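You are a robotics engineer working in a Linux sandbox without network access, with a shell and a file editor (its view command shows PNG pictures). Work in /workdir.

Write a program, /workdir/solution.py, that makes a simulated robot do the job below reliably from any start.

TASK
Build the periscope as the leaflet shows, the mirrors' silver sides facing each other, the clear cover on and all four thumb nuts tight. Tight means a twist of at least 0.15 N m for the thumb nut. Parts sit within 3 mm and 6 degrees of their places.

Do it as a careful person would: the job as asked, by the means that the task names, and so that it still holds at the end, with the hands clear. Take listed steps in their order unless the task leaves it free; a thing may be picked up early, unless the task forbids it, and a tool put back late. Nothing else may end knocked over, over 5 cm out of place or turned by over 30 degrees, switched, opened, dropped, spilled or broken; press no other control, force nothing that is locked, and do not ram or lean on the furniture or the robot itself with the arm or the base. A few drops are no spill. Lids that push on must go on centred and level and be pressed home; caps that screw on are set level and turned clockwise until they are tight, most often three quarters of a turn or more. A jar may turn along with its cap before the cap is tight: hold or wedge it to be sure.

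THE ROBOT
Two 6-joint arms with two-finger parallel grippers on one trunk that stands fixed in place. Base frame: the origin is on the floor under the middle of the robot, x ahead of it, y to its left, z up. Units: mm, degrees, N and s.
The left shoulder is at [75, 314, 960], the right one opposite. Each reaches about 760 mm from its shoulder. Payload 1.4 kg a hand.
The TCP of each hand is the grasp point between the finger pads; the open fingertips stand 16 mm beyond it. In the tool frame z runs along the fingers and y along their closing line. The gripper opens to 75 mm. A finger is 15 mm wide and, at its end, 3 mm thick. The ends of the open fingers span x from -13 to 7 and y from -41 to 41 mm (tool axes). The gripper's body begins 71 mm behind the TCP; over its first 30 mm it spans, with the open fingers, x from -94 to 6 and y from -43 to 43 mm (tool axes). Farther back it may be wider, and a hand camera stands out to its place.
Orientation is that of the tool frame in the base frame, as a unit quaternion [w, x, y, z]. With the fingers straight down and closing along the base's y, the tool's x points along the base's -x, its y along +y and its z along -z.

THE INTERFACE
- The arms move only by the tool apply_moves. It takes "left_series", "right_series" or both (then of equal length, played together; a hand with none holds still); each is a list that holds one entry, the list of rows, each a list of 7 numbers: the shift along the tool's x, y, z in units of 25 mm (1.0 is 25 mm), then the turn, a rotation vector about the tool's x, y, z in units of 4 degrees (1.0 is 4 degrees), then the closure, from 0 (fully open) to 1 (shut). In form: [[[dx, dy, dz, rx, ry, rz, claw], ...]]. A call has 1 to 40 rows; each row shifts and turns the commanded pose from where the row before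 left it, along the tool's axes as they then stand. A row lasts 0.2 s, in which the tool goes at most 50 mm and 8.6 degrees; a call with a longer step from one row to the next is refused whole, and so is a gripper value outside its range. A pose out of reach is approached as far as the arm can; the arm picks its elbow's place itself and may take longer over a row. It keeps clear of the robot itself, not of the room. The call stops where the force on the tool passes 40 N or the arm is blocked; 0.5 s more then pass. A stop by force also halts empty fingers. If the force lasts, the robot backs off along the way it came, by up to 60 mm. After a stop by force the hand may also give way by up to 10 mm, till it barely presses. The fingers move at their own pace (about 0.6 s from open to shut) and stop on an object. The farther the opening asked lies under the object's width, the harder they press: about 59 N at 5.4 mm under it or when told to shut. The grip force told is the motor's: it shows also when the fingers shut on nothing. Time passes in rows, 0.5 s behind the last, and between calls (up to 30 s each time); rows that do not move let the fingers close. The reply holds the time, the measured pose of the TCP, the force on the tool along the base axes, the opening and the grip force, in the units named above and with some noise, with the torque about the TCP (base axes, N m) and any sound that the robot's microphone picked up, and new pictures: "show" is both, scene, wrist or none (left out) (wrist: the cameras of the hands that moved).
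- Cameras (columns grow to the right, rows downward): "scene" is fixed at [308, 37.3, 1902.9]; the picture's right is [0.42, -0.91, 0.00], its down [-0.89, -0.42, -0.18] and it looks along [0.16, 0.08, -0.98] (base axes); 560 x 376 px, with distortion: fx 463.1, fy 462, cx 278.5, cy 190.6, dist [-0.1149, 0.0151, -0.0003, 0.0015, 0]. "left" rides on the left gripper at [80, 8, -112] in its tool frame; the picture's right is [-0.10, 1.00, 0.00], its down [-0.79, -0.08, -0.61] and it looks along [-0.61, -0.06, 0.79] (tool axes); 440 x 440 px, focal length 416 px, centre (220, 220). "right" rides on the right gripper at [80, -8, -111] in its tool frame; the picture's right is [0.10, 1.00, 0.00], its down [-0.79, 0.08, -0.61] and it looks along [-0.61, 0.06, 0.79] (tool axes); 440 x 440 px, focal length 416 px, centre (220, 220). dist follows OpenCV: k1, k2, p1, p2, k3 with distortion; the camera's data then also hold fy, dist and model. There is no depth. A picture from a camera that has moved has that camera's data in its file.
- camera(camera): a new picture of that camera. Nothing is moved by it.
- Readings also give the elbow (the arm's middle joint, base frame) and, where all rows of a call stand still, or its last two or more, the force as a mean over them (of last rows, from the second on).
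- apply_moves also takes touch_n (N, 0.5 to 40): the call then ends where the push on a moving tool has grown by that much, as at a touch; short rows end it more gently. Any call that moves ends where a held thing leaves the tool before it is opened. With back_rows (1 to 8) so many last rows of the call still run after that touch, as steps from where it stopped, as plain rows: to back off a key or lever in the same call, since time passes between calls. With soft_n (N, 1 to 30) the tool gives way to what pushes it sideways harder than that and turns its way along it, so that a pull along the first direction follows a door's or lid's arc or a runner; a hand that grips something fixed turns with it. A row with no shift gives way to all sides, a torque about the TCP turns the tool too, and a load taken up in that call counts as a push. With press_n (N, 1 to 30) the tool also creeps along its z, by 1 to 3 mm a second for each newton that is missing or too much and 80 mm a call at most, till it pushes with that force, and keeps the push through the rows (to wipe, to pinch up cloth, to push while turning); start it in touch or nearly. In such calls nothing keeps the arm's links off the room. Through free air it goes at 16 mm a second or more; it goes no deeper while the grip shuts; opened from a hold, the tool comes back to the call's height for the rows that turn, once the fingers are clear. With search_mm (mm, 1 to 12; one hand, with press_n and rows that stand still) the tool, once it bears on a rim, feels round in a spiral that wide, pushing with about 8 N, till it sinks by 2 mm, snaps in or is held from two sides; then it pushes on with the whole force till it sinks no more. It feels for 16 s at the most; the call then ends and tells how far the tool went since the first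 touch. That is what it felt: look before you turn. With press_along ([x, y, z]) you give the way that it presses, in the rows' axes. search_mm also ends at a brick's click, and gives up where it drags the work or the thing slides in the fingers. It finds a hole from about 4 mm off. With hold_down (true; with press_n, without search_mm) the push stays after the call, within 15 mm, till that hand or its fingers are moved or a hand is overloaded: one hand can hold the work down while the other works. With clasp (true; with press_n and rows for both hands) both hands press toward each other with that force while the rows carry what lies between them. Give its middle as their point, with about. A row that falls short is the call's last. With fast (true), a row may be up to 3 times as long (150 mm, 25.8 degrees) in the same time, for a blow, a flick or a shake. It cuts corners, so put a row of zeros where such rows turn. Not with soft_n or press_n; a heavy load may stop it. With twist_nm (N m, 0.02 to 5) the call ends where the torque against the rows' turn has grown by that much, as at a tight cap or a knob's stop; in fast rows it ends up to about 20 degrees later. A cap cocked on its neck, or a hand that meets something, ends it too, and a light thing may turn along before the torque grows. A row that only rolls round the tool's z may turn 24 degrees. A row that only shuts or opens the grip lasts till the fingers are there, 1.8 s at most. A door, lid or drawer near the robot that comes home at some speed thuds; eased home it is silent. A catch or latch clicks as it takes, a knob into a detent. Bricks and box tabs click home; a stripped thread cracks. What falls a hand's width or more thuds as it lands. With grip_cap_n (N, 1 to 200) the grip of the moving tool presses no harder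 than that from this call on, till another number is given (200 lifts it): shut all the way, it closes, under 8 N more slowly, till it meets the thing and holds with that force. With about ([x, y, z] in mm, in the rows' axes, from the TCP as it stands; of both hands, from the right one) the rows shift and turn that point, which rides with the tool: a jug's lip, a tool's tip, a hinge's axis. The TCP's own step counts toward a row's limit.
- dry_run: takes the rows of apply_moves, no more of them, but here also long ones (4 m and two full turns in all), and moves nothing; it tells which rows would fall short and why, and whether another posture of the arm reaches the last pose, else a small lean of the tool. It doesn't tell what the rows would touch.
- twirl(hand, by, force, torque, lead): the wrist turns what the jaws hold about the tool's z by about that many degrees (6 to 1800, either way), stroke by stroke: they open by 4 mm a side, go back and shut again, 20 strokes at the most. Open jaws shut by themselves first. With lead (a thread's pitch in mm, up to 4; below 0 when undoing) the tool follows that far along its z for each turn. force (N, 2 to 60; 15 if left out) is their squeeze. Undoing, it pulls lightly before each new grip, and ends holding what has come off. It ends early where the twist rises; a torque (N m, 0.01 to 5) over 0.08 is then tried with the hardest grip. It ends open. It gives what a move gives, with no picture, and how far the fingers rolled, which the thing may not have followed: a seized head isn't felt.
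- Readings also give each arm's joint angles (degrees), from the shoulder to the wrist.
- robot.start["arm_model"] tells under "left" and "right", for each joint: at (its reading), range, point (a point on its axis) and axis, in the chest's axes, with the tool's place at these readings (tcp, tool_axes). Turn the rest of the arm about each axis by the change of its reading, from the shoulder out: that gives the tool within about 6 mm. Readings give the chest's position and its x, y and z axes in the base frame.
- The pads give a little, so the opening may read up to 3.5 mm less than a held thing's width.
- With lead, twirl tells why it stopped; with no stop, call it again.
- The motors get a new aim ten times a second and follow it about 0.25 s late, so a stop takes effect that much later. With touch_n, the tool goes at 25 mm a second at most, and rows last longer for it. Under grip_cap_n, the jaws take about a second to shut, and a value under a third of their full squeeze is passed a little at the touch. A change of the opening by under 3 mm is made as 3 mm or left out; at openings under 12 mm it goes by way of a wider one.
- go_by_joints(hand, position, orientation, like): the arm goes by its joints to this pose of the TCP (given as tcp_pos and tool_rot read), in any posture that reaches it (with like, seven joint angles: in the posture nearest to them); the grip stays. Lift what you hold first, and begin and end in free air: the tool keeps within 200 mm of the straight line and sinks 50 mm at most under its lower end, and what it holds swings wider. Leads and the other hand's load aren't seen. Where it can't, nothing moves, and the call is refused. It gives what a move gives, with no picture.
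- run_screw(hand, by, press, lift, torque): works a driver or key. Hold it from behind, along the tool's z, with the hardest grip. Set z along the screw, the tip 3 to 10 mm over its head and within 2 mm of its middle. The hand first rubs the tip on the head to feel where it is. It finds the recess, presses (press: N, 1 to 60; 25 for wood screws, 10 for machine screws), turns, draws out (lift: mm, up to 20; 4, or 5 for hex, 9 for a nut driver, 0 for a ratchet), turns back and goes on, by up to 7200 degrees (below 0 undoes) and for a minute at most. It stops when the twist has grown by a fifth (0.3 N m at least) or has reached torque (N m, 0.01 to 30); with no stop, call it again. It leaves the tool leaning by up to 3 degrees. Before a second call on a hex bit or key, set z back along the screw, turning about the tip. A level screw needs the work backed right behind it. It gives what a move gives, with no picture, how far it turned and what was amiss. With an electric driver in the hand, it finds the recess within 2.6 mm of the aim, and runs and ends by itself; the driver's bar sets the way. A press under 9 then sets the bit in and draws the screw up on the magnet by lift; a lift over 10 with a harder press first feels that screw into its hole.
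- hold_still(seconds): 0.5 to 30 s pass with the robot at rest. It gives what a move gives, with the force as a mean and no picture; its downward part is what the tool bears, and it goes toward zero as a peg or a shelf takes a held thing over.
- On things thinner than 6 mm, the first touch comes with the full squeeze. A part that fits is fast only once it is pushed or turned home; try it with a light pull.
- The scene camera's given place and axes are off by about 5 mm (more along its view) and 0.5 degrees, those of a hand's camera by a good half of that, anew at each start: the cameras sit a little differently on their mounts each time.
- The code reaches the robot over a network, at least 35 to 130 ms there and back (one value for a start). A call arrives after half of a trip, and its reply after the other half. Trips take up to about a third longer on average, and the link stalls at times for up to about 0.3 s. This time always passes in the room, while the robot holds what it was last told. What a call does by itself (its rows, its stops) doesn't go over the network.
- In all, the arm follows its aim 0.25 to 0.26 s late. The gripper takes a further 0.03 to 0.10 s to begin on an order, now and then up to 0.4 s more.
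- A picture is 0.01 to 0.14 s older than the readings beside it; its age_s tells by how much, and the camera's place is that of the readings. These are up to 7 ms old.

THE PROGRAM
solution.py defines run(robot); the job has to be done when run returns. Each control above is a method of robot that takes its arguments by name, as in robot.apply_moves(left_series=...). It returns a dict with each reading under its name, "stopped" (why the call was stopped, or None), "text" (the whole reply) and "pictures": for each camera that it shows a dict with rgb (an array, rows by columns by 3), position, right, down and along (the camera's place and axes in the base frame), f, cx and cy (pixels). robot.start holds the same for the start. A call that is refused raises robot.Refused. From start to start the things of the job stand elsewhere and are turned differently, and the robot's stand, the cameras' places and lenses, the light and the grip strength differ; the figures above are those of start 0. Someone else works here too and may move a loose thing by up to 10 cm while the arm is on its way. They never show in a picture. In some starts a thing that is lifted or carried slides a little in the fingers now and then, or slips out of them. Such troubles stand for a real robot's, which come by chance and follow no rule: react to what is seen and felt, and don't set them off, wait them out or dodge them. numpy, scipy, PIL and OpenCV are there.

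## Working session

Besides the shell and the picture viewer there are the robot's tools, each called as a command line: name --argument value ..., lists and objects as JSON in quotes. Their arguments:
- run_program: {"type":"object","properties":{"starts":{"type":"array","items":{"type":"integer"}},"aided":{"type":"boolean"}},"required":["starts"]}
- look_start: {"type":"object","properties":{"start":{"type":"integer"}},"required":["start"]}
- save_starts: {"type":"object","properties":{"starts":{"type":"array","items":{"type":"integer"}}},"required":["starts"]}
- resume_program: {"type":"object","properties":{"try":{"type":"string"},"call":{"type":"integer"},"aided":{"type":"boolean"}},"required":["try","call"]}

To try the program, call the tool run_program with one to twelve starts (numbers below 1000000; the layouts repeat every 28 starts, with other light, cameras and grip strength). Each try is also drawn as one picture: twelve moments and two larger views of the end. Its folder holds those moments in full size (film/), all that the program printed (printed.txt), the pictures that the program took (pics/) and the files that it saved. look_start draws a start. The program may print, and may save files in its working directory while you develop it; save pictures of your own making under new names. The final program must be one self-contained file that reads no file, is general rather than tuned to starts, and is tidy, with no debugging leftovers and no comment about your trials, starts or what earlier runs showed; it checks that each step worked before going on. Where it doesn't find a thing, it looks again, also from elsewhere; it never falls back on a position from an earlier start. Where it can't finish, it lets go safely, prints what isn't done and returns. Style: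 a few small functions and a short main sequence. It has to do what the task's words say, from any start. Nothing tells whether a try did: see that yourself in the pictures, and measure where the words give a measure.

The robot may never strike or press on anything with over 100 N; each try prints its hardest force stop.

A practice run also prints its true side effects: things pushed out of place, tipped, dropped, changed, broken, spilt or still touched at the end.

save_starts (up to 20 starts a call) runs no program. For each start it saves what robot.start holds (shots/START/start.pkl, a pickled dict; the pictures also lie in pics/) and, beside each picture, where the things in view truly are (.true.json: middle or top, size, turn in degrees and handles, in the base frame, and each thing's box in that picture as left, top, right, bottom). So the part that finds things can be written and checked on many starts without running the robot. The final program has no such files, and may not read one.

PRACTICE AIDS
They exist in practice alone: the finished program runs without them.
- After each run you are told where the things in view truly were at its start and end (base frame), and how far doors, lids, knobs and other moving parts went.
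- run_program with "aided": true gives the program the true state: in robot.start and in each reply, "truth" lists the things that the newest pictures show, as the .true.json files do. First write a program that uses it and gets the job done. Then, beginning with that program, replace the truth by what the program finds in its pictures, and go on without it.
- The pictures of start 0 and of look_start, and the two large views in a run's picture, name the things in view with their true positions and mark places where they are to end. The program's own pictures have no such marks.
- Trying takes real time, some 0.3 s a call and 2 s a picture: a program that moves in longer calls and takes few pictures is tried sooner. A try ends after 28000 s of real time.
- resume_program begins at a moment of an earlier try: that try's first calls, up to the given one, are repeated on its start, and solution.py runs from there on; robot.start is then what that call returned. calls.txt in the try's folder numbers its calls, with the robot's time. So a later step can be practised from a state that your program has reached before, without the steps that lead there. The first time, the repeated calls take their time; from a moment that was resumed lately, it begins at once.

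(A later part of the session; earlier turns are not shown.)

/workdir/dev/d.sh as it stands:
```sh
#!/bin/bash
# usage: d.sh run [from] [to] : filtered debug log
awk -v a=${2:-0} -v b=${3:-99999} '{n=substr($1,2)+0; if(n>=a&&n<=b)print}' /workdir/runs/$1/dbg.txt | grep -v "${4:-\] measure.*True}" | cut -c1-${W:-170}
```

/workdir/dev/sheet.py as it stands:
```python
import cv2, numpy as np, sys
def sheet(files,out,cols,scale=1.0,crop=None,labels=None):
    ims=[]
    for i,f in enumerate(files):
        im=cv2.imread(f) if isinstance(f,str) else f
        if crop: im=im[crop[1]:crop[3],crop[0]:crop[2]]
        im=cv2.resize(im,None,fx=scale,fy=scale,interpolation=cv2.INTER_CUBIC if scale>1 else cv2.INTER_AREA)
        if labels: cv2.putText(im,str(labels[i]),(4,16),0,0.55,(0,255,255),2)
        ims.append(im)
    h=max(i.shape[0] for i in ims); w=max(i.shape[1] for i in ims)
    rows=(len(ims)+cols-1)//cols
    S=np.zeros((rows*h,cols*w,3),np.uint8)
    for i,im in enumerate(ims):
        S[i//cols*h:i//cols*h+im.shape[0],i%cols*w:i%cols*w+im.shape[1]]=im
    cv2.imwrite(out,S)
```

run_program --starts '[112,114,115,116,128,130,137,101]'

```text
start 112: the program ran to its end; ended at 2287 s after 1533 calls; force stops 0; side effects: none; picture: runs/023_start112/film.png
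truly, at the start (base frame, mm): grooved periscope board middle [558.0, 156.0, 782.0], turned -163.0 degrees; long wall middle [653.0, 388.0, 776.0], turned -90.0 degrees; long wall middle [601.0, 388.0, 776.0], turned -90.0 degrees; end wall middle [549.0, 440.0, 776.0], turned -90.0 degrees; end wall middle [549.0, 336.0, 776.0], turned -90.0 degrees; window pane middle [497.0, 440.0, 776.0], turned -90.0 degrees; window pane middle [497.0, 336.0, 776.0], turned -90.0 degrees; red-backed mirror middle [445.0, 440.0, 776.0], turned -90.0 degrees; red-backed mirror middle [445.0, 336.0, 776.0], turned -90.0 degrees; periscope cover middle [550.0, -156.0, 768.0], turned 0.0 degrees; thumb nut middle [575.0, -285.0, 761.0], turned -111.0 degrees; thumb nut middle [742.0, -276.0, 749.0], turned -9.0 degrees; thumb nut middle [496.0, -309.0, 751.0], turned 102.0 degrees; thumb nut middle [646.0, -262.0, 761.0], turned -90.0 degrees; wall rack middle [549.0, 388.0, 748.0], turned -90.0 degrees; cover board middle [550.0, -192.0, 746.0], turned -90.0 degrees
truly, at the end (base frame, mm): grooved periscope board middle [423.0, 97.0, 782.0], turned 68.0 degrees; long wall middle [372.0, 76.0, 777.0], turned 68.0 degrees; long wall middle [474.0, 119.0, 777.0], turned 67.0 degrees; end wall middle [383.0, 1.0, 777.0], turned -22.0 degrees; end wall middle [463.0, 194.0, 777.0], turned -22.0 degrees; window pane middle [432.0, 18.0, 777.0], turned 67.0 degrees; window pane middle [414.0, 177.0, 777.0], turned 67.0 degrees; red-backed mirror middle [398.0, 37.0, 777.0], turned 113.0 degrees; red-backed mirror middle [449.0, 158.0, 777.0], turned -67.0 degrees; periscope cover middle [424.0, 98.0, 822.0], turned -112.0 degrees; thumb nut middle [423.0, 226.0, 822.0], turned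 -40.0 degrees; thumb nut middle [333.0, 6.0, 821.0], turned -61.0 degrees; thumb nut middle [423.0, -31.0, 821.0], turned 93.0 degrees; thumb nut middle [514.0, 189.0, 821.0], turned -48.0 degrees; wall rack middle [533.0, 389.0, 748.0], turned -95.0 degrees
nut 1: 0.31 N m at the wrist
nut 2: 0.26 N m at the wrist
nut 1: 0.30 N m at the wrist
nut 2: 0.29 N m at the wrist
nut 4: 0.28 N m at the wrist
nut 3: 0.28 N m at the wrist
nut 4: 0.28 N m at the wrist
nut 3: 0.29 N m at the wrist
The periscope is built.

start 114: the program ran to its end; ended at 2129 s after 1380 calls; force stops 0; side effects: none; picture: runs/023_start114/film.png
truly, at the start (base frame, mm): grooved periscope board middle [597.0, 53.0, 782.0], turned -93.0 degrees; long wall middle [603.0, 338.0, 776.0], turned -90.0 degrees; long wall middle [551.0, 338.0, 776.0], turned -90.0 degrees; end wall middle [499.0, 390.0, 776.0], turned -90.0 degrees; end wall middle [499.0, 286.0, 776.0], turned -90.0 degrees; window pane middle [447.0, 390.0, 776.0], turned -90.0 degrees; window pane middle [447.0, 286.0, 776.0], turned -90.0 degrees; red-backed mirror middle [395.0, 390.0, 776.0], turned -90.0 degrees; red-backed mirror middle [395.0, 286.0, 776.0], turned -90.0 degrees; periscope cover middle [504.0, -215.0, 768.0], turned -1.0 degrees; thumb nut middle [373.0, -318.0, 761.0], turned 112.0 degrees; thumb nut middle [446.0, -348.0, 761.0], turned 88.0 degrees; thumb nut middle [629.0, -402.0, 749.0], turned -119.0 degrees; thumb nut middle [578.0, -398.0, 749.0], turned -42.0 degrees; cover board middle [503.0, -251.0, 746.0], turned -91.0 degrees; wall rack middle [499.0, 338.0, 748.0], turned -90.0 degrees
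truly, at the end (base frame, mm): grooved periscope board middle [390.0, 36.0, 782.0], turned 101.0 degrees; long wall middle [359.0, -10.0, 777.0], turned 101.0 degrees; long wall middle [420.0, 83.0, 777.0], turned 102.0 degrees; end wall middle [410.0, -66.0, 777.0], turned 11.0 degrees; end wall middle [369.0, 138.0, 777.0], turned 12.0 degrees; window pane middle [338.0, 97.0, 777.0], turned 101.0 degrees; red-backed mirror middle [403.0, -29.0, 777.0], turned 146.0 degrees; red-backed mirror middle [377.0, 101.0, 777.0], turned -33.0 degrees; periscope cover middle [390.0, 37.0, 822.0], turned -79.0 degrees; thumb nut middle [415.0, 163.0, 821.0], turned -33.0 degrees; thumb nut middle [318.0, 143.0, 821.0], turned -71.0 degrees; thumb nut middle [462.0, -71.0, 821.0], turned -70.0 degrees; thumb nut middle [365.0, -90.0, 821.0], turned -19.0 degrees; wall rack middle [469.0, 338.0, 748.0], turned -95.0 degrees; cover board middle [503.0, -251.0, 746.0], turned -91.0 degrees
nut 3: 0.27 N m at the wrist
nut 2: 0.29 N m at the wrist
nut 4: 0.30 N m at the wrist
nut 3: 0.34 N m at the wrist
nut 4: 0.31 N m at the wrist
nut 1: 0.29 N m at the wrist
nut 2: 0.34 N m at the wrist
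nut 1: 0.29 N m at the wrist
The periscope is built.

start 115: the program ran to its end; ended at 2290 s after 1517 calls; force stops 0; side effects: none; picture: runs/023_start115/film.png
truly, at the start (base frame, mm): grooved periscope board middle [503.0, -124.0, 782.0], turned 89.0 degrees; long wall middle [503.0, 188.0, 776.0], turned -90.0 degrees; long wall middle [451.0, 188.0, 776.0], turned -90.0 degrees; end wall middle [399.0, 240.0, 776.0], turned -90.0 degrees; end wall middle [399.0, 136.0, 776.0], turned -90.0 degrees; window pane middle [347.0, 240.0, 776.0], turned -90.0 degrees; window pane middle [347.0, 136.0, 776.0], turned -90.0 degrees; red-backed mirror middle [295.0, 240.0, 776.0], turned -90.0 degrees; red-backed mirror middle [295.0, 136.0, 776.0], turned -90.0 degrees; periscope cover middle [400.0, -356.0, 768.0], turned 0.0 degrees; thumb nut middle [321.0, -475.0, 761.0], turned -157.0 degrees; thumb nut middle [376.0, -521.0, 753.0], turned 6.0 degrees; thumb nut middle [432.0, -462.0, 761.0], turned -90.0 degrees; thumb nut middle [496.0, -462.0, 761.0], turned -90.0 degrees; cover board middle [400.0, -392.0, 746.0], turned -90.0 degrees; wall rack middle [399.0, 188.0, 748.0], turned -90.0 degrees
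truly, at the end (base frame, mm): grooved periscope board middle [340.0, -89.0, 782.0], turned -36.0 degrees; long wall middle [350.0, -143.0, 777.0], turned 145.0 degrees; long wall middle [330.0, -34.0, 777.0], turned 145.0 degrees; end wall middle [255.0, -29.0, 777.0], turned 55.0 degrees; end wall middle [424.0, -149.0, 777.0], turned -126.0 degrees; window pane middle [260.0, -80.0, 777.0], turned 145.0 degrees; window pane middle [419.0, -97.0, 777.0], turned 145.0 degrees; red-backed mirror middle [286.0, -50.0, 777.0], turned 10.0 degrees; red-backed mirror middle [393.0, -127.0, 777.0], turned -170.0 degrees; periscope cover middle [340.0, -88.0, 822.0], turned -36.0 degrees; thumb nut middle [214.0, -59.0, 821.0], turned -55.0 degrees; thumb nut middle [465.0, -118.0, 821.0], turned 105.0 degrees; thumb nut middle [271.0, 20.0, 821.0], turned 106.0 degrees; thumb nut middle [408.0, -198.0, 821.0], turned 142.0 degrees; cover board middle [400.0, -392.0, 746.0], turned -90.0 degrees; wall rack middle [399.0, 188.0, 748.0], turned -90.0 degrees
nut 3: 0.27 N m at the wrist
tighten_nut: the nut does not go down, or the board has moved
tighten_nut: the nut does not go down, or the board has moved
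nut 2: 0.28 N m at the wrist
nut 1: 0.30 N m at the wrist
nut 2: 0.33 N m at the wrist
nut 1: 0.27 N m at the wrist
nut 4: 0.30 N m at the wrist
tighten_nut: the nut does not go down, or the board has moved
tighten_nut: the nut is not on its stud
tighten_nut: the nut is not on its stud
tighten_nut: the nut is not on its stud
tighten_nut: the nut is not on its stud
Not done: tightening the thumb nuts.

start 116: the program ran to its end; ended at 367 s after 265 calls; force stops 0; side effects: none; picture: runs/023_start116/film.png
truly, at the start (base frame, mm): grooved periscope board middle [504.0, -125.0, 782.0], turned 89.0 degrees; long wall middle [503.0, 188.0, 776.0], turned -90.0 degrees; long wall middle [451.0, 188.0, 776.0], turned -90.0 degrees; end wall middle [399.0, 240.0, 776.0], turned -90.0 degrees; end wall middle [399.0, 136.0, 776.0], turned -90.0 degrees; window pane middle [347.0, 240.0, 776.0], turned -90.0 degrees; window pane middle [347.0, 136.0, 776.0], turned -90.0 degrees; red-backed mirror middle [295.0, 240.0, 776.0], turned -90.0 degrees; red-backed mirror middle [295.0, 136.0, 776.0], turned -90.0 degrees; periscope cover middle [321.0, -280.0, 767.0], turned 73.0 degrees; thumb nut middle [352.0, -491.0, 761.0], turned 42.0 degrees; thumb nut middle [402.0, -491.0, 761.0], turned 38.0 degrees; thumb nut middle [455.0, -471.0, 761.0], turned 88.0 degrees; thumb nut middle [496.0, -462.0, 761.0], turned -90.0 degrees; cover board middle [400.0, -392.0, 746.0], turned -90.0 degrees; wall rack middle [399.0, 188.0, 748.0], turned -90.0 degrees
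truly, at the end (base frame, mm): grooved periscope board middle [355.0, -19.0, 782.0], turned 178.0 degrees; long wall middle [393.0, -59.0, 777.0], turned 179.0 degrees; long wall middle [451.0, 188.0, 776.0], turned -90.0 degrees; end wall middle [251.0, -16.0, 777.0], turned 89.0 degrees; end wall middle [458.0, -22.0, 777.0], turned -92.0 degrees; window pane middle [347.0, 240.0, 776.0], turned -90.0 degrees; window pane middle [347.0, 136.0, 776.0], turned -90.0 degrees; red-backed mirror middle [295.0, 240.0, 776.0], turned -90.0 degrees; red-backed mirror middle [295.0, 136.0, 776.0], turned -90.0 degrees; periscope cover middle [321.0, -280.0, 767.0], turned 73.0 degrees; thumb nut middle [352.0, -491.0, 761.0], turned 42.0 degrees; thumb nut middle [402.0, -491.0, 761.0], turned 38.0 degrees; thumb nut middle [455.0, -471.0, 761.0], turned 88.0 degrees; thumb nut middle [496.0, -462.0, 761.0], turned -90.0 degrees; cover board middle [400.0, -392.0, 746.0], turned -90.0 degrees; wall rack middle [399.0, 188.0, 748.0], turned -90.0 degrees
set_part: the left hand lost what it carried
set_part: a part is missing from the rack
set_part: a part is missing from the rack
set_part: a part is missing from the rack
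set_part: a part is missing from the rack
Not done: the long wall in groove 4; the pane in groove 5; the pane in groove 6; the mirror in groove 7; the mirror in groove 8; the rack in its place; the cover; thumb nut 1; thumb nut 2; thumb nut 3; thumb nut 4; tightening the thumb nuts.

start 128: the program ran to its end; ended at 2189 s after 1522 calls; force stops 0; side effects: none; picture: runs/023_start128/film.png
truly, at the start (base frame, mm): grooved periscope board middle [578.0, 37.0, 782.0], turned -167.0 degrees; long wall middle [653.0, 288.0, 776.0], turned -90.0 degrees; long wall middle [601.0, 288.0, 776.0], turned -90.0 degrees; end wall middle [549.0, 340.0, 776.0], turned -90.0 degrees; end wall middle [549.0, 236.0, 776.0], turned -90.0 degrees; window pane middle [497.0, 340.0, 776.0], turned -90.0 degrees; window pane middle [497.0, 236.0, 776.0], turned -90.0 degrees; red-backed mirror middle [445.0, 340.0, 776.0], turned -90.0 degrees; red-backed mirror middle [445.0, 236.0, 776.0], turned -90.0 degrees; periscope cover middle [488.0, -277.0, 768.0], turned -175.0 degrees; thumb nut middle [567.0, -378.0, 761.0], turned 98.0 degrees; thumb nut middle [516.0, -392.0, 761.0], turned 93.0 degrees; thumb nut middle [396.0, -429.0, 753.0], turned 96.0 degrees; thumb nut middle [637.0, -359.0, 761.0], turned 144.0 degrees; cover board middle [546.0, -300.0, 746.0], turned -84.0 degrees; wall rack middle [549.0, 288.0, 748.0], turned -90.0 degrees
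truly, at the end (base frame, mm): grooved periscope board middle [428.0, -17.0, 782.0], turned -93.0 degrees; long wall middle [469.0, 20.0, 777.0], turned -93.0 degrees; long wall middle [387.0, -55.0, 777.0], turned -93.0 degrees; end wall middle [433.0, 87.0, 777.0], turned 177.0 degrees; end wall middle [423.0, -121.0, 777.0], turned 177.0 degrees; window pane middle [392.0, 55.0, 777.0], turned -93.0 degrees; window pane middle [464.0, -89.0, 777.0], turned -93.0 degrees; red-backed mirror middle [432.0, 48.0, 777.0], turned -48.0 degrees; red-backed mirror middle [425.0, -83.0, 777.0], turned 132.0 degrees; periscope cover middle [429.0, -17.0, 822.0], turned -93.0 degrees; thumb nut middle [483.0, 99.0, 821.0], turned 51.0 degrees; thumb nut middle [471.0, -139.0, 821.0], turned 131.0 degrees; thumb nut middle [373.0, -134.0, 820.0], turned 65.0 degrees; thumb nut middle [385.0, 104.0, 821.0], turned -167.0 degrees; wall rack middle [538.0, 290.0, 748.0], turned -86.0 degrees; cover board middle [546.0, -300.0, 746.0], turned -84.0 degrees
nut 4: 0.29 N m at the wrist
nut 1: 0.27 N m at the wrist
nut 3: 0.32 N m at the wrist
nut 4: 0.29 N m at the wrist
nut 3: 0.31 N m at the wrist
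nut 2: 0.28 N m at the wrist
nut 1: 0.28 N m at the wrist
nut 2: 0.32 N m at the wrist
The periscope is built.

start 130: the program ran to its end; ended at 2174 s after 1434 calls; force stops 0; side effects: none; picture: runs/023_start130/film.png
truly, at the start (base frame, mm): grooved periscope board middle [492.0, 107.0, 782.0], turned 158.0 degrees; long wall middle [603.0, 338.0, 776.0], turned -90.0 degrees; long wall middle [551.0, 338.0, 776.0], turned -90.0 degrees; end wall middle [499.0, 390.0, 776.0], turned -90.0 degrees; end wall middle [499.0, 286.0, 776.0], turned -90.0 degrees; window pane middle [447.0, 390.0, 776.0], turned -90.0 degrees; window pane middle [447.0, 286.0, 776.0], turned -90.0 degrees; red-backed mirror middle [395.0, 390.0, 776.0], turned -90.0 degrees; red-backed mirror middle [395.0, 286.0, 776.0], turned -90.0 degrees; periscope cover middle [517.0, -183.0, 768.0], turned -24.0 degrees; thumb nut middle [339.0, -320.0, 753.0], turned 93.0 degrees; thumb nut middle [564.0, -381.0, 753.0], turned -177.0 degrees; thumb nut middle [432.0, -350.0, 761.0], turned -34.0 degrees; thumb nut middle [504.0, -366.0, 752.0], turned -110.0 degrees; wall rack middle [499.0, 338.0, 748.0], turned -90.0 degrees; cover board middle [494.0, -250.0, 746.0], turned -88.0 degrees
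truly, at the end (base frame, mm): grooved periscope board middle [407.0, 49.0, 782.0], turned -114.0 degrees; long wall middle [459.0, 69.0, 777.0], turned -114.0 degrees; long wall middle [355.0, 29.0, 777.0], turned -114.0 degrees; end wall middle [450.0, 144.0, 777.0], turned 156.0 degrees; end wall middle [365.0, -46.0, 777.0], turned 156.0 degrees; window pane middle [400.0, 129.0, 777.0], turned -114.0 degrees; window pane middle [414.0, -32.0, 777.0], turned -114.0 degrees; red-backed mirror middle [434.0, 109.0, 777.0], turned -69.0 degrees; red-backed mirror middle [380.0, -11.0, 777.0], turned 111.0 degrees; periscope cover middle [406.0, 49.0, 822.0], turned 66.0 degrees; thumb nut middle [500.0, 138.0, 821.0], turned 84.0 degrees; thumb nut middle [404.0, -80.0, 822.0], turned -120.0 degrees; thumb nut middle [411.0, 178.0, 821.0], turned 92.0 degrees; wall rack middle [467.0, 339.0, 748.0], turned -88.0 degrees; cover board middle [494.0, -250.0, 746.0], turned -88.0 degrees
nut 1: 0.28 N m at the wrist
nut 4: 0.28 N m at the wrist
nut 2: 0.28 N m at the wrist
nut 1: 0.29 N m at the wrist
nut 3: 0.28 N m at the wrist
nut 4: 0.27 N m at the wrist
nut 3: 0.30 N m at the wrist
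nut 2: 0.33 N m at the wrist
The periscope is built.

start 137: the program ran to its end; ended at 2502 s after 1633 calls; force stops 0; side effects: none; picture: runs/023_start137/film.png
truly, at the start (base frame, mm): grooved periscope board middle [492.0, 59.0, 782.0], turned -63.0 degrees; long wall middle [603.0, 338.0, 776.0], turned -90.0 degrees; long wall middle [551.0, 338.0, 776.0], turned -90.0 degrees; end wall middle [499.0, 390.0, 776.0], turned -90.0 degrees; end wall middle [499.0, 286.0, 776.0], turned -90.0 degrees; window pane middle [447.0, 390.0, 776.0], turned -90.0 degrees; window pane middle [447.0, 286.0, 776.0], turned -90.0 degrees; red-backed mirror middle [395.0, 390.0, 776.0], turned -90.0 degrees; red-backed mirror middle [395.0, 286.0, 776.0], turned -90.0 degrees; periscope cover middle [500.0, -206.0, 768.0], turned 0.0 degrees; thumb nut middle [582.0, -324.0, 761.0], turned 105.0 degrees; thumb nut middle [517.0, -343.0, 761.0], turned 162.0 degrees; thumb nut middle [469.0, -359.0, 752.0], turned -84.0 degrees; thumb nut middle [655.0, -319.0, 753.0], turned -127.0 degrees; wall rack middle [499.0, 338.0, 748.0], turned -90.0 degrees; cover board middle [500.0, -242.0, 746.0], turned -90.0 degrees
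truly, at the end (base frame, mm): grooved periscope board middle [388.0, 44.0, 782.0], turned -82.0 degrees; long wall middle [355.0, -1.0, 777.0], turned -82.0 degrees; long wall middle [421.0, 89.0, 777.0], turned 98.0 degrees; end wall middle [403.0, -59.0, 777.0], turned -172.0 degrees; end wall middle [374.0, 148.0, 777.0], turned -172.0 degrees; window pane middle [437.0, -20.0, 777.0], turned 98.0 degrees; window pane middle [340.0, 109.0, 777.0], turned 98.0 degrees; red-backed mirror middle [397.0, -21.0, 777.0], turned 143.0 degrees; red-backed mirror middle [380.0, 110.0, 777.0], turned -37.0 degrees; periscope cover middle [388.0, 45.0, 822.0], turned 98.0 degrees; thumb nut middle [323.0, 156.0, 821.0], turned -133.0 degrees; thumb nut middle [356.0, -80.0, 821.0], turned 21.0 degrees; thumb nut middle [420.0, 169.0, 821.0], turned 158.0 degrees; thumb nut middle [453.0, -67.0, 821.0], turned 23.0 degrees; wall rack middle [468.0, 341.0, 748.0], turned -95.0 degrees; cover board middle [500.0, -242.0, 746.0], turned -90.0 degrees
fit_nut: no loose nut is to be seen
fit_nut: no loose nut is to be seen
nut 3: 0.34 N m at the wrist
nut 2: 0.31 N m at the wrist
nut 4: 0.28 N m at the wrist
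nut 3: 0.31 N m at the wrist
nut 4: 0.34 N m at the wrist
nut 1: 0.33 N m at the wrist
nut 2: 0.31 N m at the wrist
nut 1: 0.30 N m at the wrist
The periscope is built.

start 101: the program ran to its end; ended at 2062 s after 1382 calls; force stops 0; side effects: none; picture: runs/023_start101/film.png
truly, at the start (base frame, mm): grooved periscope board middle [489.0, 76.0, 782.0], turned -33.0 degrees; long wall middle [603.0, 338.0, 776.0], turned -90.0 degrees; long wall middle [551.0, 338.0, 776.0], turned -90.0 degrees; end wall middle [499.0, 390.0, 776.0], turned -90.0 degrees; end wall middle [499.0, 286.0, 776.0], turned -90.0 degrees; window pane middle [447.0, 390.0, 776.0], turned -90.0 degrees; window pane middle [447.0, 286.0, 776.0], turned -90.0 degrees; red-backed mirror middle [395.0, 390.0, 776.0], turned -90.0 degrees; red-backed mirror middle [395.0, 286.0, 776.0], turned -90.0 degrees; periscope cover middle [523.0, -184.0, 768.0], turned -7.0 degrees; thumb nut middle [383.0, -270.0, 761.0], turned -157.0 degrees; thumb nut middle [521.0, -320.0, 761.0], turned -35.0 degrees; thumb nut middle [433.0, -330.0, 749.0], turned 29.0 degrees; thumb nut middle [626.0, -326.0, 761.0], turned -98.0 degrees; cover board middle [518.0, -220.0, 746.0], turned -97.0 degrees; wall rack middle [499.0, 338.0, 748.0], turned -90.0 degrees
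truly, at the end (base frame, mm): grooved periscope board middle [408.0, 65.0, 782.0], turned 61.0 degrees; long wall middle [462.0, 81.0, 777.0], turned -119.0 degrees; long wall middle [355.0, 50.0, 777.0], turned -119.0 degrees; end wall middle [459.0, 156.0, 777.0], turned -29.0 degrees; end wall middle [357.0, -26.0, 777.0], turned 151.0 degrees; window pane middle [408.0, 145.0, 777.0], turned -119.0 degrees; window pane middle [408.0, -15.0, 777.0], turned -119.0 degrees; red-backed mirror middle [440.0, 123.0, 777.0], turned -74.0 degrees; red-backed mirror middle [376.0, 8.0, 777.0], turned 106.0 degrees; periscope cover middle [407.0, 65.0, 822.0], turned 61.0 degrees; thumb nut middle [393.0, -63.0, 821.0], turned 123.0 degrees; thumb nut middle [509.0, 145.0, 821.0], turned -107.0 degrees; thumb nut middle [307.0, -15.0, 821.0], turned -178.0 degrees; thumb nut middle [423.0, 193.0, 821.0], turned -83.0 degrees; wall rack middle [481.0, 341.0, 748.0], turned -95.0 degrees; cover board middle [518.0, -220.0, 746.0], turned -97.0 degrees
nut 1: 0.28 N m at the wrist
nut 4: 0.29 N m at the wrist
nut 2: 0.30 N m at the wrist
nut 1: 0.30 N m at the wrist
tighten_nut: the nut does not go down, or the board has moved
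nut 3: 0.28 N m at the wrist
nut 4: 0.27 N m at the wrist
nut 3: 0.31 N m at the wrist
nut 2: 0.32 N m at the wrist
The periscope is built.
```

```bash
cd /workdir; cp -r src /tmp/src_023; grep -E 'FAILED|DONE' runs/023_start116/dbg.txt; tail -30 runs/023_start116/calls2.txt | cut -c1-220; grep -E 'FAILED|DONE' runs/023_start115/dbg.txt | tail -24
```

```text
[73] DONE finding the things
[164] DONE the end wall in groove 1
[202] DONE the end wall in groove 2
[239] DONE the long wall in groove 3
[252] FAILED set_part (3,) the left hand lost what it carried
[256] FAILED set_part (3,) a part is missing from the rack
[258] FAILED set_part (3,) a part is missing from the rack
[260] FAILED set_part (3,) a part is missing from the rack
[262] FAILED set_part (3,) a part is missing from the rack
230 319.2 apply_moves l {} [388.3, -58.4, 822.4] F [-2.5, 3.3, 0.7] M [-0.04, 0.0, 0.0] op 7.0 51.3  
231 321.0 apply_moves l {} [388.0, -59.1, 815.0] F [-0.3, -0.8, 0.3] M [0.03, 0.01, 0.04] op 7.0 50.6  
232 322.6 apply_moves l {} [381.1, -60.2, 814.6] F [1.7, -1.3, 0.0] M [-0.06, 0.03, -0.03] op 7.0 50.4  
233 325.4 apply_moves l {} [387.4, -59.0, 806.1] F [0.5, -0.3, 4.8] M [0.07, 0.26, 0.01] op 7.0 51.3  
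234 326.1 apply_moves l {} [386.8, -59.4, 806.8] F [-1.4, 2.5, 1.0] M [-0.01, 0.05, -0.02] op 7.0 51.3  
235 328.1 apply_moves l {'grip_cap_n': 200} [387.3, -59.9, 807.5] F [-1.1, 0.8, 0.1] M [-0.01, 0.04, 0.03] op 20.1 0.1  
236 329.7 apply_moves l {} [386.8, -59.8, 901.8] F [-3.5, 5.5, -1.7] M [0.01, -0.01, -0.02] op 20.1 0.1  
237 331.5 apply_moves l {'grip_cap_n': 200} [387.7, -59.2, 902.8] F [-0.3, -0.1, -0.1] M [-0.01, 0.0, -0.02] op 74.7 0.1  
240 337.8 apply_moves l {} [449.3, 182.5, 902.8] F [0.3, 0.1, -0.5] M [-0.01, -0.05, -0.03] op 44.7 0.1  
243 340.4 apply_moves l {} [449.3, 182.5, 840.0] F [0.4, 0.5, 1.2] M [0.01, 0.03, 0.0] op 44.7 0.0  
246 343.0 apply_moves l {} [448.7, 182.9, 832.0] F [-0.6, -0.7, 0.3] M [0.01, 0.05, -0.01] op 29.7 0.1  
247 344.0 apply_moves l {} [449.0, 182.7, 816.3] F [-0.1, -0.7, 0.6] M [0.03, 0.03, 0.0] op 29.7 0.0  
248 344.7 apply_moves l {} [448.9, 183.5, 814.5] F [-0.1, 0.0, 1.0] M [0.02, 0.03, 0.05] op 29.7 0.1  
249 345.7 apply_moves l {} [448.9, 183.6, 801.7] F [-0.9, -0.2, 1.0] M [0.0, 0.04, 0.04] op 29.7 0.1  
250 346.9 apply_moves l {'grip_cap_n': 200} [449.0, 183.5, 801.8] F [0.2, -0.2, 1.5] M [0.02, 0.03, 0.0] op 7.2 50.6  
251 347.9 apply_moves l {} [449.5, 183.6, 810.4] F [-0.8, -0.5, -1.2] M [-0.01, -0.02, 0.02] op 7.2 50.7  
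252 349.2 apply_moves l {} [451.2, 183.5, 883.9] F [0.8, -0.5, -2.2] M [0.02, -0.05, 0.03] op 0.0 38.7 stopped in row 5 (left hand): the held thing left the tool; the commanded pose is now the measured one ['stopped in r
253 350.4 apply_moves l {'grip_cap_n': 200} [451.3, 183.4, 883.5] F [0.2, 0.0, -0.1] M [-0.02, 0.02, -0.02] op 13.9 0.0  
254 352.1 apply_moves l {} [451.3, 183.5, 911.5] F [-0.2, -0.6, -2.1] M [-0.02, -0.03, 0.01] op 13.9 0.1  
255 353.5 apply_moves l {'grip_cap_n': 200} [451.2, 183.5, 912.6] F [3.7, -0.6, 0.4] M [0.01, -0.01, -0.02] op 74.8 0.1  
256 354.4 apply_moves r {'grip_cap_n': 200} [213.2, -343.6, 990.1] F [-0.6, 0.2, -0.8] M [0.0, 0.02, 0.01] op 75.0 0.0  
257 355.4 apply_moves l {'grip_cap_n': 200} [451.2, 183.5, 912.6] F [3.3, -0.1, 0.0] M [-0.02, -0.04, 0.07] op 74.8 0.0  
258 356.4 apply_moves r {'grip_cap_n': 200} [213.2, -343.6, 990.1] F [-0.8, 0.7, -1.2] M [-0.03, 0.0, 0.0] op 75.0 0.1  
259 357.4 apply_moves l {'grip_cap_n': 200} [451.1, 183.5, 912.6] F [2.6, -1.1, -0.5] M [0.0, -0.03, 0.01] op 74.8 0.0  
260 358.3 apply_moves r {'grip_cap_n': 200} [213.2, -343.6, 990.1] F [-0.7, 0.1, 0.3] M [0.0, 0.0, -0.01] op 75.0 0.1  
261 359.3 apply_moves l {'grip_cap_n': 200} [451.1, 183.5, 912.7] F [2.6, -1.0, 0.2] M [0.04, -0.02, -0.05] op 74.8 0.1  
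262 360.3 apply_moves r {'grip_cap_n': 200} [213.3, -343.6, 990.1] F [-0.6, 0.4, 0.5] M [-0.01, -0.01, -0.01] op 75.0 0.0  
263 361.3 apply_moves l {'grip_cap_n': 200} [451.1, 183.5, 912.7] F [2.4, -0.5, 0.3] M [0.0, -0.05, 0.03] op 74.8 0.1  
264 362.2 apply_moves r {'grip_cap_n': 200} [213.3, -343.6, 990.1] F [0.4, 0.4, 0.0] M [-0.02, 0.0, 0.01] op 75.0 0.1  
265 366.8 apply_moves l {} [210.0, 342.7, 989.7] F [1.0, 0.2, 1.1] M [0.06, -0.02, 0.04] op 74.8 0.0  
[247] DONE the long wall in groove 4
[283] DONE the pane in groove 5
[317] DONE the pane in groove 6
[355] DONE the mirror in groove 7
[395] DONE the mirror in groove 8
[395] DONE the rack in its place
[437] DONE the cover
[564] DONE thumb nut 1
[687] DONE thumb nut 2
[842] DONE thumb nut 3
[1002] DONE thumb nut 4
[1069] DONE tightening the thumb nuts
[1095] FAILED tighten_nut () the nut does not go down, or the board has moved
[1140] FAILED tighten_nut () the nut does not go down, or the board has moved
[1214] DONE tightening the thumb nuts
[1275] DONE tightening the thumb nuts
[1292] DONE tightening the thumb nuts
[1314] DONE tightening the thumb nuts
[1390] DONE tightening the thumb nuts
[1472] FAILED tighten_nut () the nut does not go down, or the board has moved
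[1482] FAILED tighten_nut () the nut is not on its stud
[1492] FAILED tighten_nut () the nut is not on its stud
[1502] FAILED tighten_nut () the nut is not on its stud
[1512] FAILED tighten_nut () the nut is not on its stud
```

View /workdir/runs/023_start116/film.png

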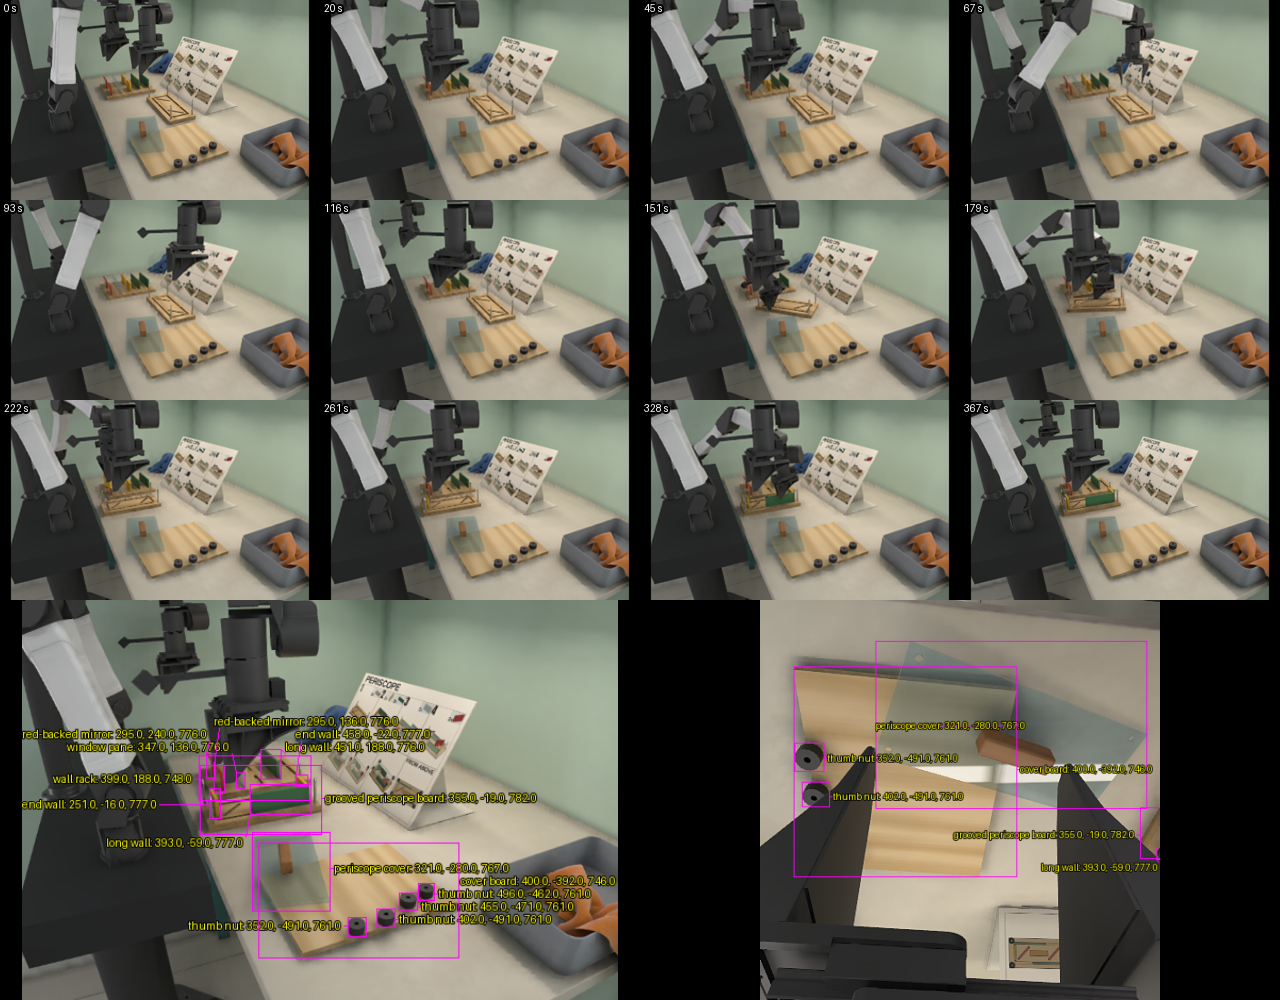

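```bash
cd /workdir; W=170 dev/d.sh 023_start115 1002 1215 wind | head -90
```

```text
[1002] DONE thumb nut 4
[1002] TIME 1101.5 1647.8 real 2281 cpu 44
[1005] measure r board True [131, 162] [ 341.13  -88.   -204.33] d [ 0.06 -0.15 -0.02] local [ 0.09  0.06  0.45  0.09 -0.   -0.02]
[1008] measure r board True [111, 132] [ 341.    -87.87 -204.38] d [-0.13  0.12 -0.05] local [-0.35  0.26  0.29  0.09  0.07 -0.03]
[1008] nut height [-118.94   49.02   66.4 ] 0.972972972972973 [ 428.76 -181.53] [ 341.    -87.87 -204.38]
[1024] measure r board True [90, 104] [ 340.75  -87.3  -204.23] d [-0.25  0.57  0.15] local [ 0.01  0.2   0.61  0.12 -0.02  0.  ]
[1024] nut height [-118.8    49.2    66.35] 1.0 [ 428.87 -180.87] [ 340.75  -87.3  -204.23]
[1037] measure r board True [88, 101] [ 341.46  -87.04 -204.42] d [ 0.71  0.26 -0.19] local [ 0.11  0.16  0.66  0.09 -0.03 -0.01]
[1037] nut height [-119.19   49.2    66.09] 0.9594594594594594 [ 429.7  -181.08] [ 341.46  -87.04 -204.42]
[1050] measure r board True [89, 103] [ 341.64  -87.15 -204.16] d [ 0.17 -0.11  0.26] local [ 0.11  0.13  0.56  0.11 -0.08  0.01]
[1050] nut height [-119.11   49.2    65.79] 1.0 [ 430.21 -180.78] [ 341.64  -87.15 -204.16]
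[1069] DONE tightening the thumb nuts
[1069] TIME 1101.5 1735.9 real 2464 cpu 45
[1072] measure r board True [101, 188] [ 344.54  -87.63 -204.27] d [ 2.9  -0.47 -0.12] local [ 0.2  -0.02  0.57 -0.01 -0.08  0.  ]
[1075] measure r board True [37, 122] [ 344.58  -87.83 -204.31] d [ 0.04 -0.2  -0.03] local [ 0.03 -0.23  0.53 -0.02 -0.01 -0.03]
[1075] nut height [119.48 -49.05  68.8 ] 0.972972972972973 [255.94   5.9 ] [ 344.58  -87.83 -204.31]
[1095] measure r board False [7, 125] [ 344.58  -87.83 -204.31] d [0. 0. 0.] local 
[1095] FAILED tighten_nut () the nut does not go down, or the board has moved
[1102] measure r board True [99, 194] [ 344.26  -86.59 -204.36] d [-0.33  1.24 -0.06] local [ 0.13  0.11  0.39  0.01 -0.07  0.01]
[1105] measure r board False [32, 121] [ 344.26  -86.59 -204.36] d [0. 0. 0.] local 
[1109] measure r board True [205, 285] [ 343.67  -87.32 -204.52] d [-0.59 -0.74 -0.16] local [-0.2  -0.22  0.45  0.09  0.01 -0.06]
[1112] measure r board True [95, 193] [ 343.77  -87.12 -204.53] d [ 0.1   0.2  -0.01] local [ 0.35  0.47  0.47  0.06 -0.07  0.02]
[1115] measure r board False [35, 121] [ 343.77  -87.12 -204.53] d [0. 0. 0.] local 
[1119] measure r board True [203, 283] [ 343.65  -87.46 -204.58] d [-0.12 -0.34 -0.05] local [ 0.04 -0.52  0.45  0.05 -0.   -0.1 ]
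[1122] measure r board True [103, 190] [ 343.77  -87.33 -204.58] d [ 0.11  0.13 -0.01] local [ 0.63  0.64  0.64  0.08 -0.09  0.05]
[1125] measure r board True [38, 121] [ 343.85  -87.32 -204.59] d [ 0.08  0.01 -0.  ] local [ 0.32  0.04  0.57 -0.   -0.01  0.01]
[1125] nut height [119.28 -49.08  68.29] 1.0 [256.1    6.97] [ 343.85  -87.32 -204.59]
[1140] measure r board False [7, 124] [ 343.85  -87.32 -204.59] d [0. 0. 0.] local 
[1140] FAILED tighten_nut () the nut does not go down, or the board has moved
[1147] measure r board True [75, 169] [ 344.36  -85.82 -204.73] d [ 0.51  1.5  -0.15] local [ 0.17  0.11  0.56 -0.01 -0.05  0.02]
[1150] measure r board False [35, 123] [ 344.36  -85.82 -204.73] d [0. 0. 0.] local 
[1154] measure r board True [210, 287] [ 343.91  -86.63 -204.89] d [-0.45 -0.81 -0.16] local [-0.07 -0.41  0.52  0.07  0.01 -0.1 ]
[1157] measure r board True [99, 188] [ 344.16  -86.59 -204.93] d [ 0.25  0.04 -0.04] local [ 0.53  0.14  0.65  0.02 -0.07 -0.01]
[1160] measure r board True [40, 120] [ 344.3   -86.55 -204.93] d [0.13 0.03 0.  ] local [ 0.28  0.03  1.01 -0.02  0.01  0.03]
[1160] nut height [119.26 -49.02  67.69] 0.9866666666666667 [257.06   8.18] [ 344.3   -86.55 -204.93]
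[1176] measure r board True [37, 121] [ 344.35  -85.46 -205.34] d [ 0.05  1.1  -0.41] local [ 0.05  0.05  0.39 -0.02 -0.03  0.  ]
[1176] nut height [119.58 -49.07  67.  ] 0.9054054054054054 [257.28  10.13] [ 344.35  -85.46 -205.34]
[1192] measure r board True [43, 122] [ 344.37  -84.45 -204.8 ] d [0.02 1.   0.54] local [0.   0.12 0.5  0.02 0.02 0.02]
[1192] nut height [119.18 -49.36  67.66] 0.9571428571428572 [256.88  10.41] [ 344.37  -84.45 -204.8 ]
[1214] DONE tightening the thumb nuts
[1214] TIME 1825.0 1912.4 real 2746 cpu 50
```

```bash
cd /workdir; W=170 dev/d.sh 023_start115 1388 1500 | head -120
```

```text
[1388] wind 28 0.31
[1390] DONE tightening the thumb nuts
[1390] TIME 1825.0 2141.8 real 3312 cpu 53
[1396] nut height [-119.     49.03   65.62] 0.9594594594594594 [ 428.47 -181.97] [ 345.3   -83.77 -207.3 ]
[1404] wind 1 0.07
[1405] wind 7 0.24
[1406] wind 8 0.17
[1407] wind 9 0.18
[1408] wind 10 -0.01
[1409] wind 16 0.25
[1410] wind 17 0.26
[1411] wind 18 0.16
[1412] wind 19 0.12
[1413] wind 25 0.24
[1414] wind 26 0.2
[1415] wind 27 0.14
[1416] wind 28 0.12
[1417] wind 34 0.24
[1418] wind 35 0.2
[1419] wind 36 0.16
[1420] wind 37 0.16
[1421] wind 38 0.09
[1422] wind 44 0.25
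[1426] nut height [-119.04   49.2    65.73] 0.9733333333333334 [ 427.69 -180.07] [ 344.43  -81.98 -207.24]
[1428] wind 1 0.13
[1429] wind 2 0.04
[1430] wind 8 0.2
[1431] wind 9 0.19
[1432] wind 10 0.15
[1433] wind 11 0.09
[1434] wind 17 0.24
[1435] wind 18 0.24
[1436] wind 19 0.2
[1437] wind 20 0.11
[1438] wind 26 0.21
[1439] wind 27 0.13
[1440] wind 28 0.12
[1441] wind 34 0.24
[1442] wind 35 0.21
[1443] wind 36 0.21
[1444] wind 37 0.22
[1445] wind 38 0.14
[1446] wind 39 0.12
[1447] wind 45 0.27
[1451] nut height [-119.13   49.04   65.5 ] 0.9733333333333334 [ 429.34 -182.85] [ 347.62  -83.03 -208.37]
[1453] wind 1 0.16
[1454] wind 2 0.07
[1455] wind 8 0.25
[1456] wind 9 0.2
[1457] wind 10 0.2
[1458] wind 11 0.13
[1459] wind 12 0.1
[1460] wind 18 0.23
[1461] wind 19 0.2
[1462] wind 20 0.14
[1463] wind 21 0.11
[1464] wind 27 0.24
[1465] wind 28 0.11
[1466] wind 34 -0.03
[1467]   ! apply_moves {} stopped in row 3 (right hand): the held thing left the tool; the commanded pose is now the measured one ['stopped in row 3 (right hand): the hel
[1467] wind 40 0.04
[1468] wind 46 0.05
[1472] FAILED tighten_nut () the nut does not go down, or the board has moved
[1482] nut height [-119.06   48.93   71.69] 0.04 [ 426.53 -206.6 ] [ 357.22  -97.32 -215.37]
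[1482] FAILED tighten_nut () the nut is not on its stud
[1492] nut height [-119.07   48.88   73.59] 0.06666666666666667 [ 426.63 -206.14] [ 357.41  -97.41 -215.37]
[1492] FAILED tighten_nut () the nut is not on its stud
```

```bash
cd /workdir; python dev/s.py 023_start115 1070 1500 '.' 4 0.7 2>&1 | tail -3; sed -n '1450,1483p' runs/023_start115/calls2.txt | cut -c1-170; cat dev/s.py
```

```text
  File "/workdir/dev/sheet.py", line 10, in sheet
    h=max(i.shape[0] for i in ims); w=max(i.shape[1] for i in ims)
ValueError: max() iterable argument is empty
import sys,glob;sys.path.insert(0,'/workdir/dev')
from sheet import sheet
run,a,b=sys.argv[1],int(sys.argv[2]),int(sys.argv[3]);pat=sys.argv[4] if len(sys.argv)>4 else ''
fs=[f for f in sorted(glob.glob(f'/workdir/runs/{run}/o*{pat}*.jpg')) if a<=int(f.split('/')[-1][1:5])<=b]
print(len(fs));sheet(fs,'/workdir/v/a.png',int(sys.argv[5]) if len(sys.argv)>5 else 4,float(sys.argv[6]) if len(sys.argv)>6 else 1)
```

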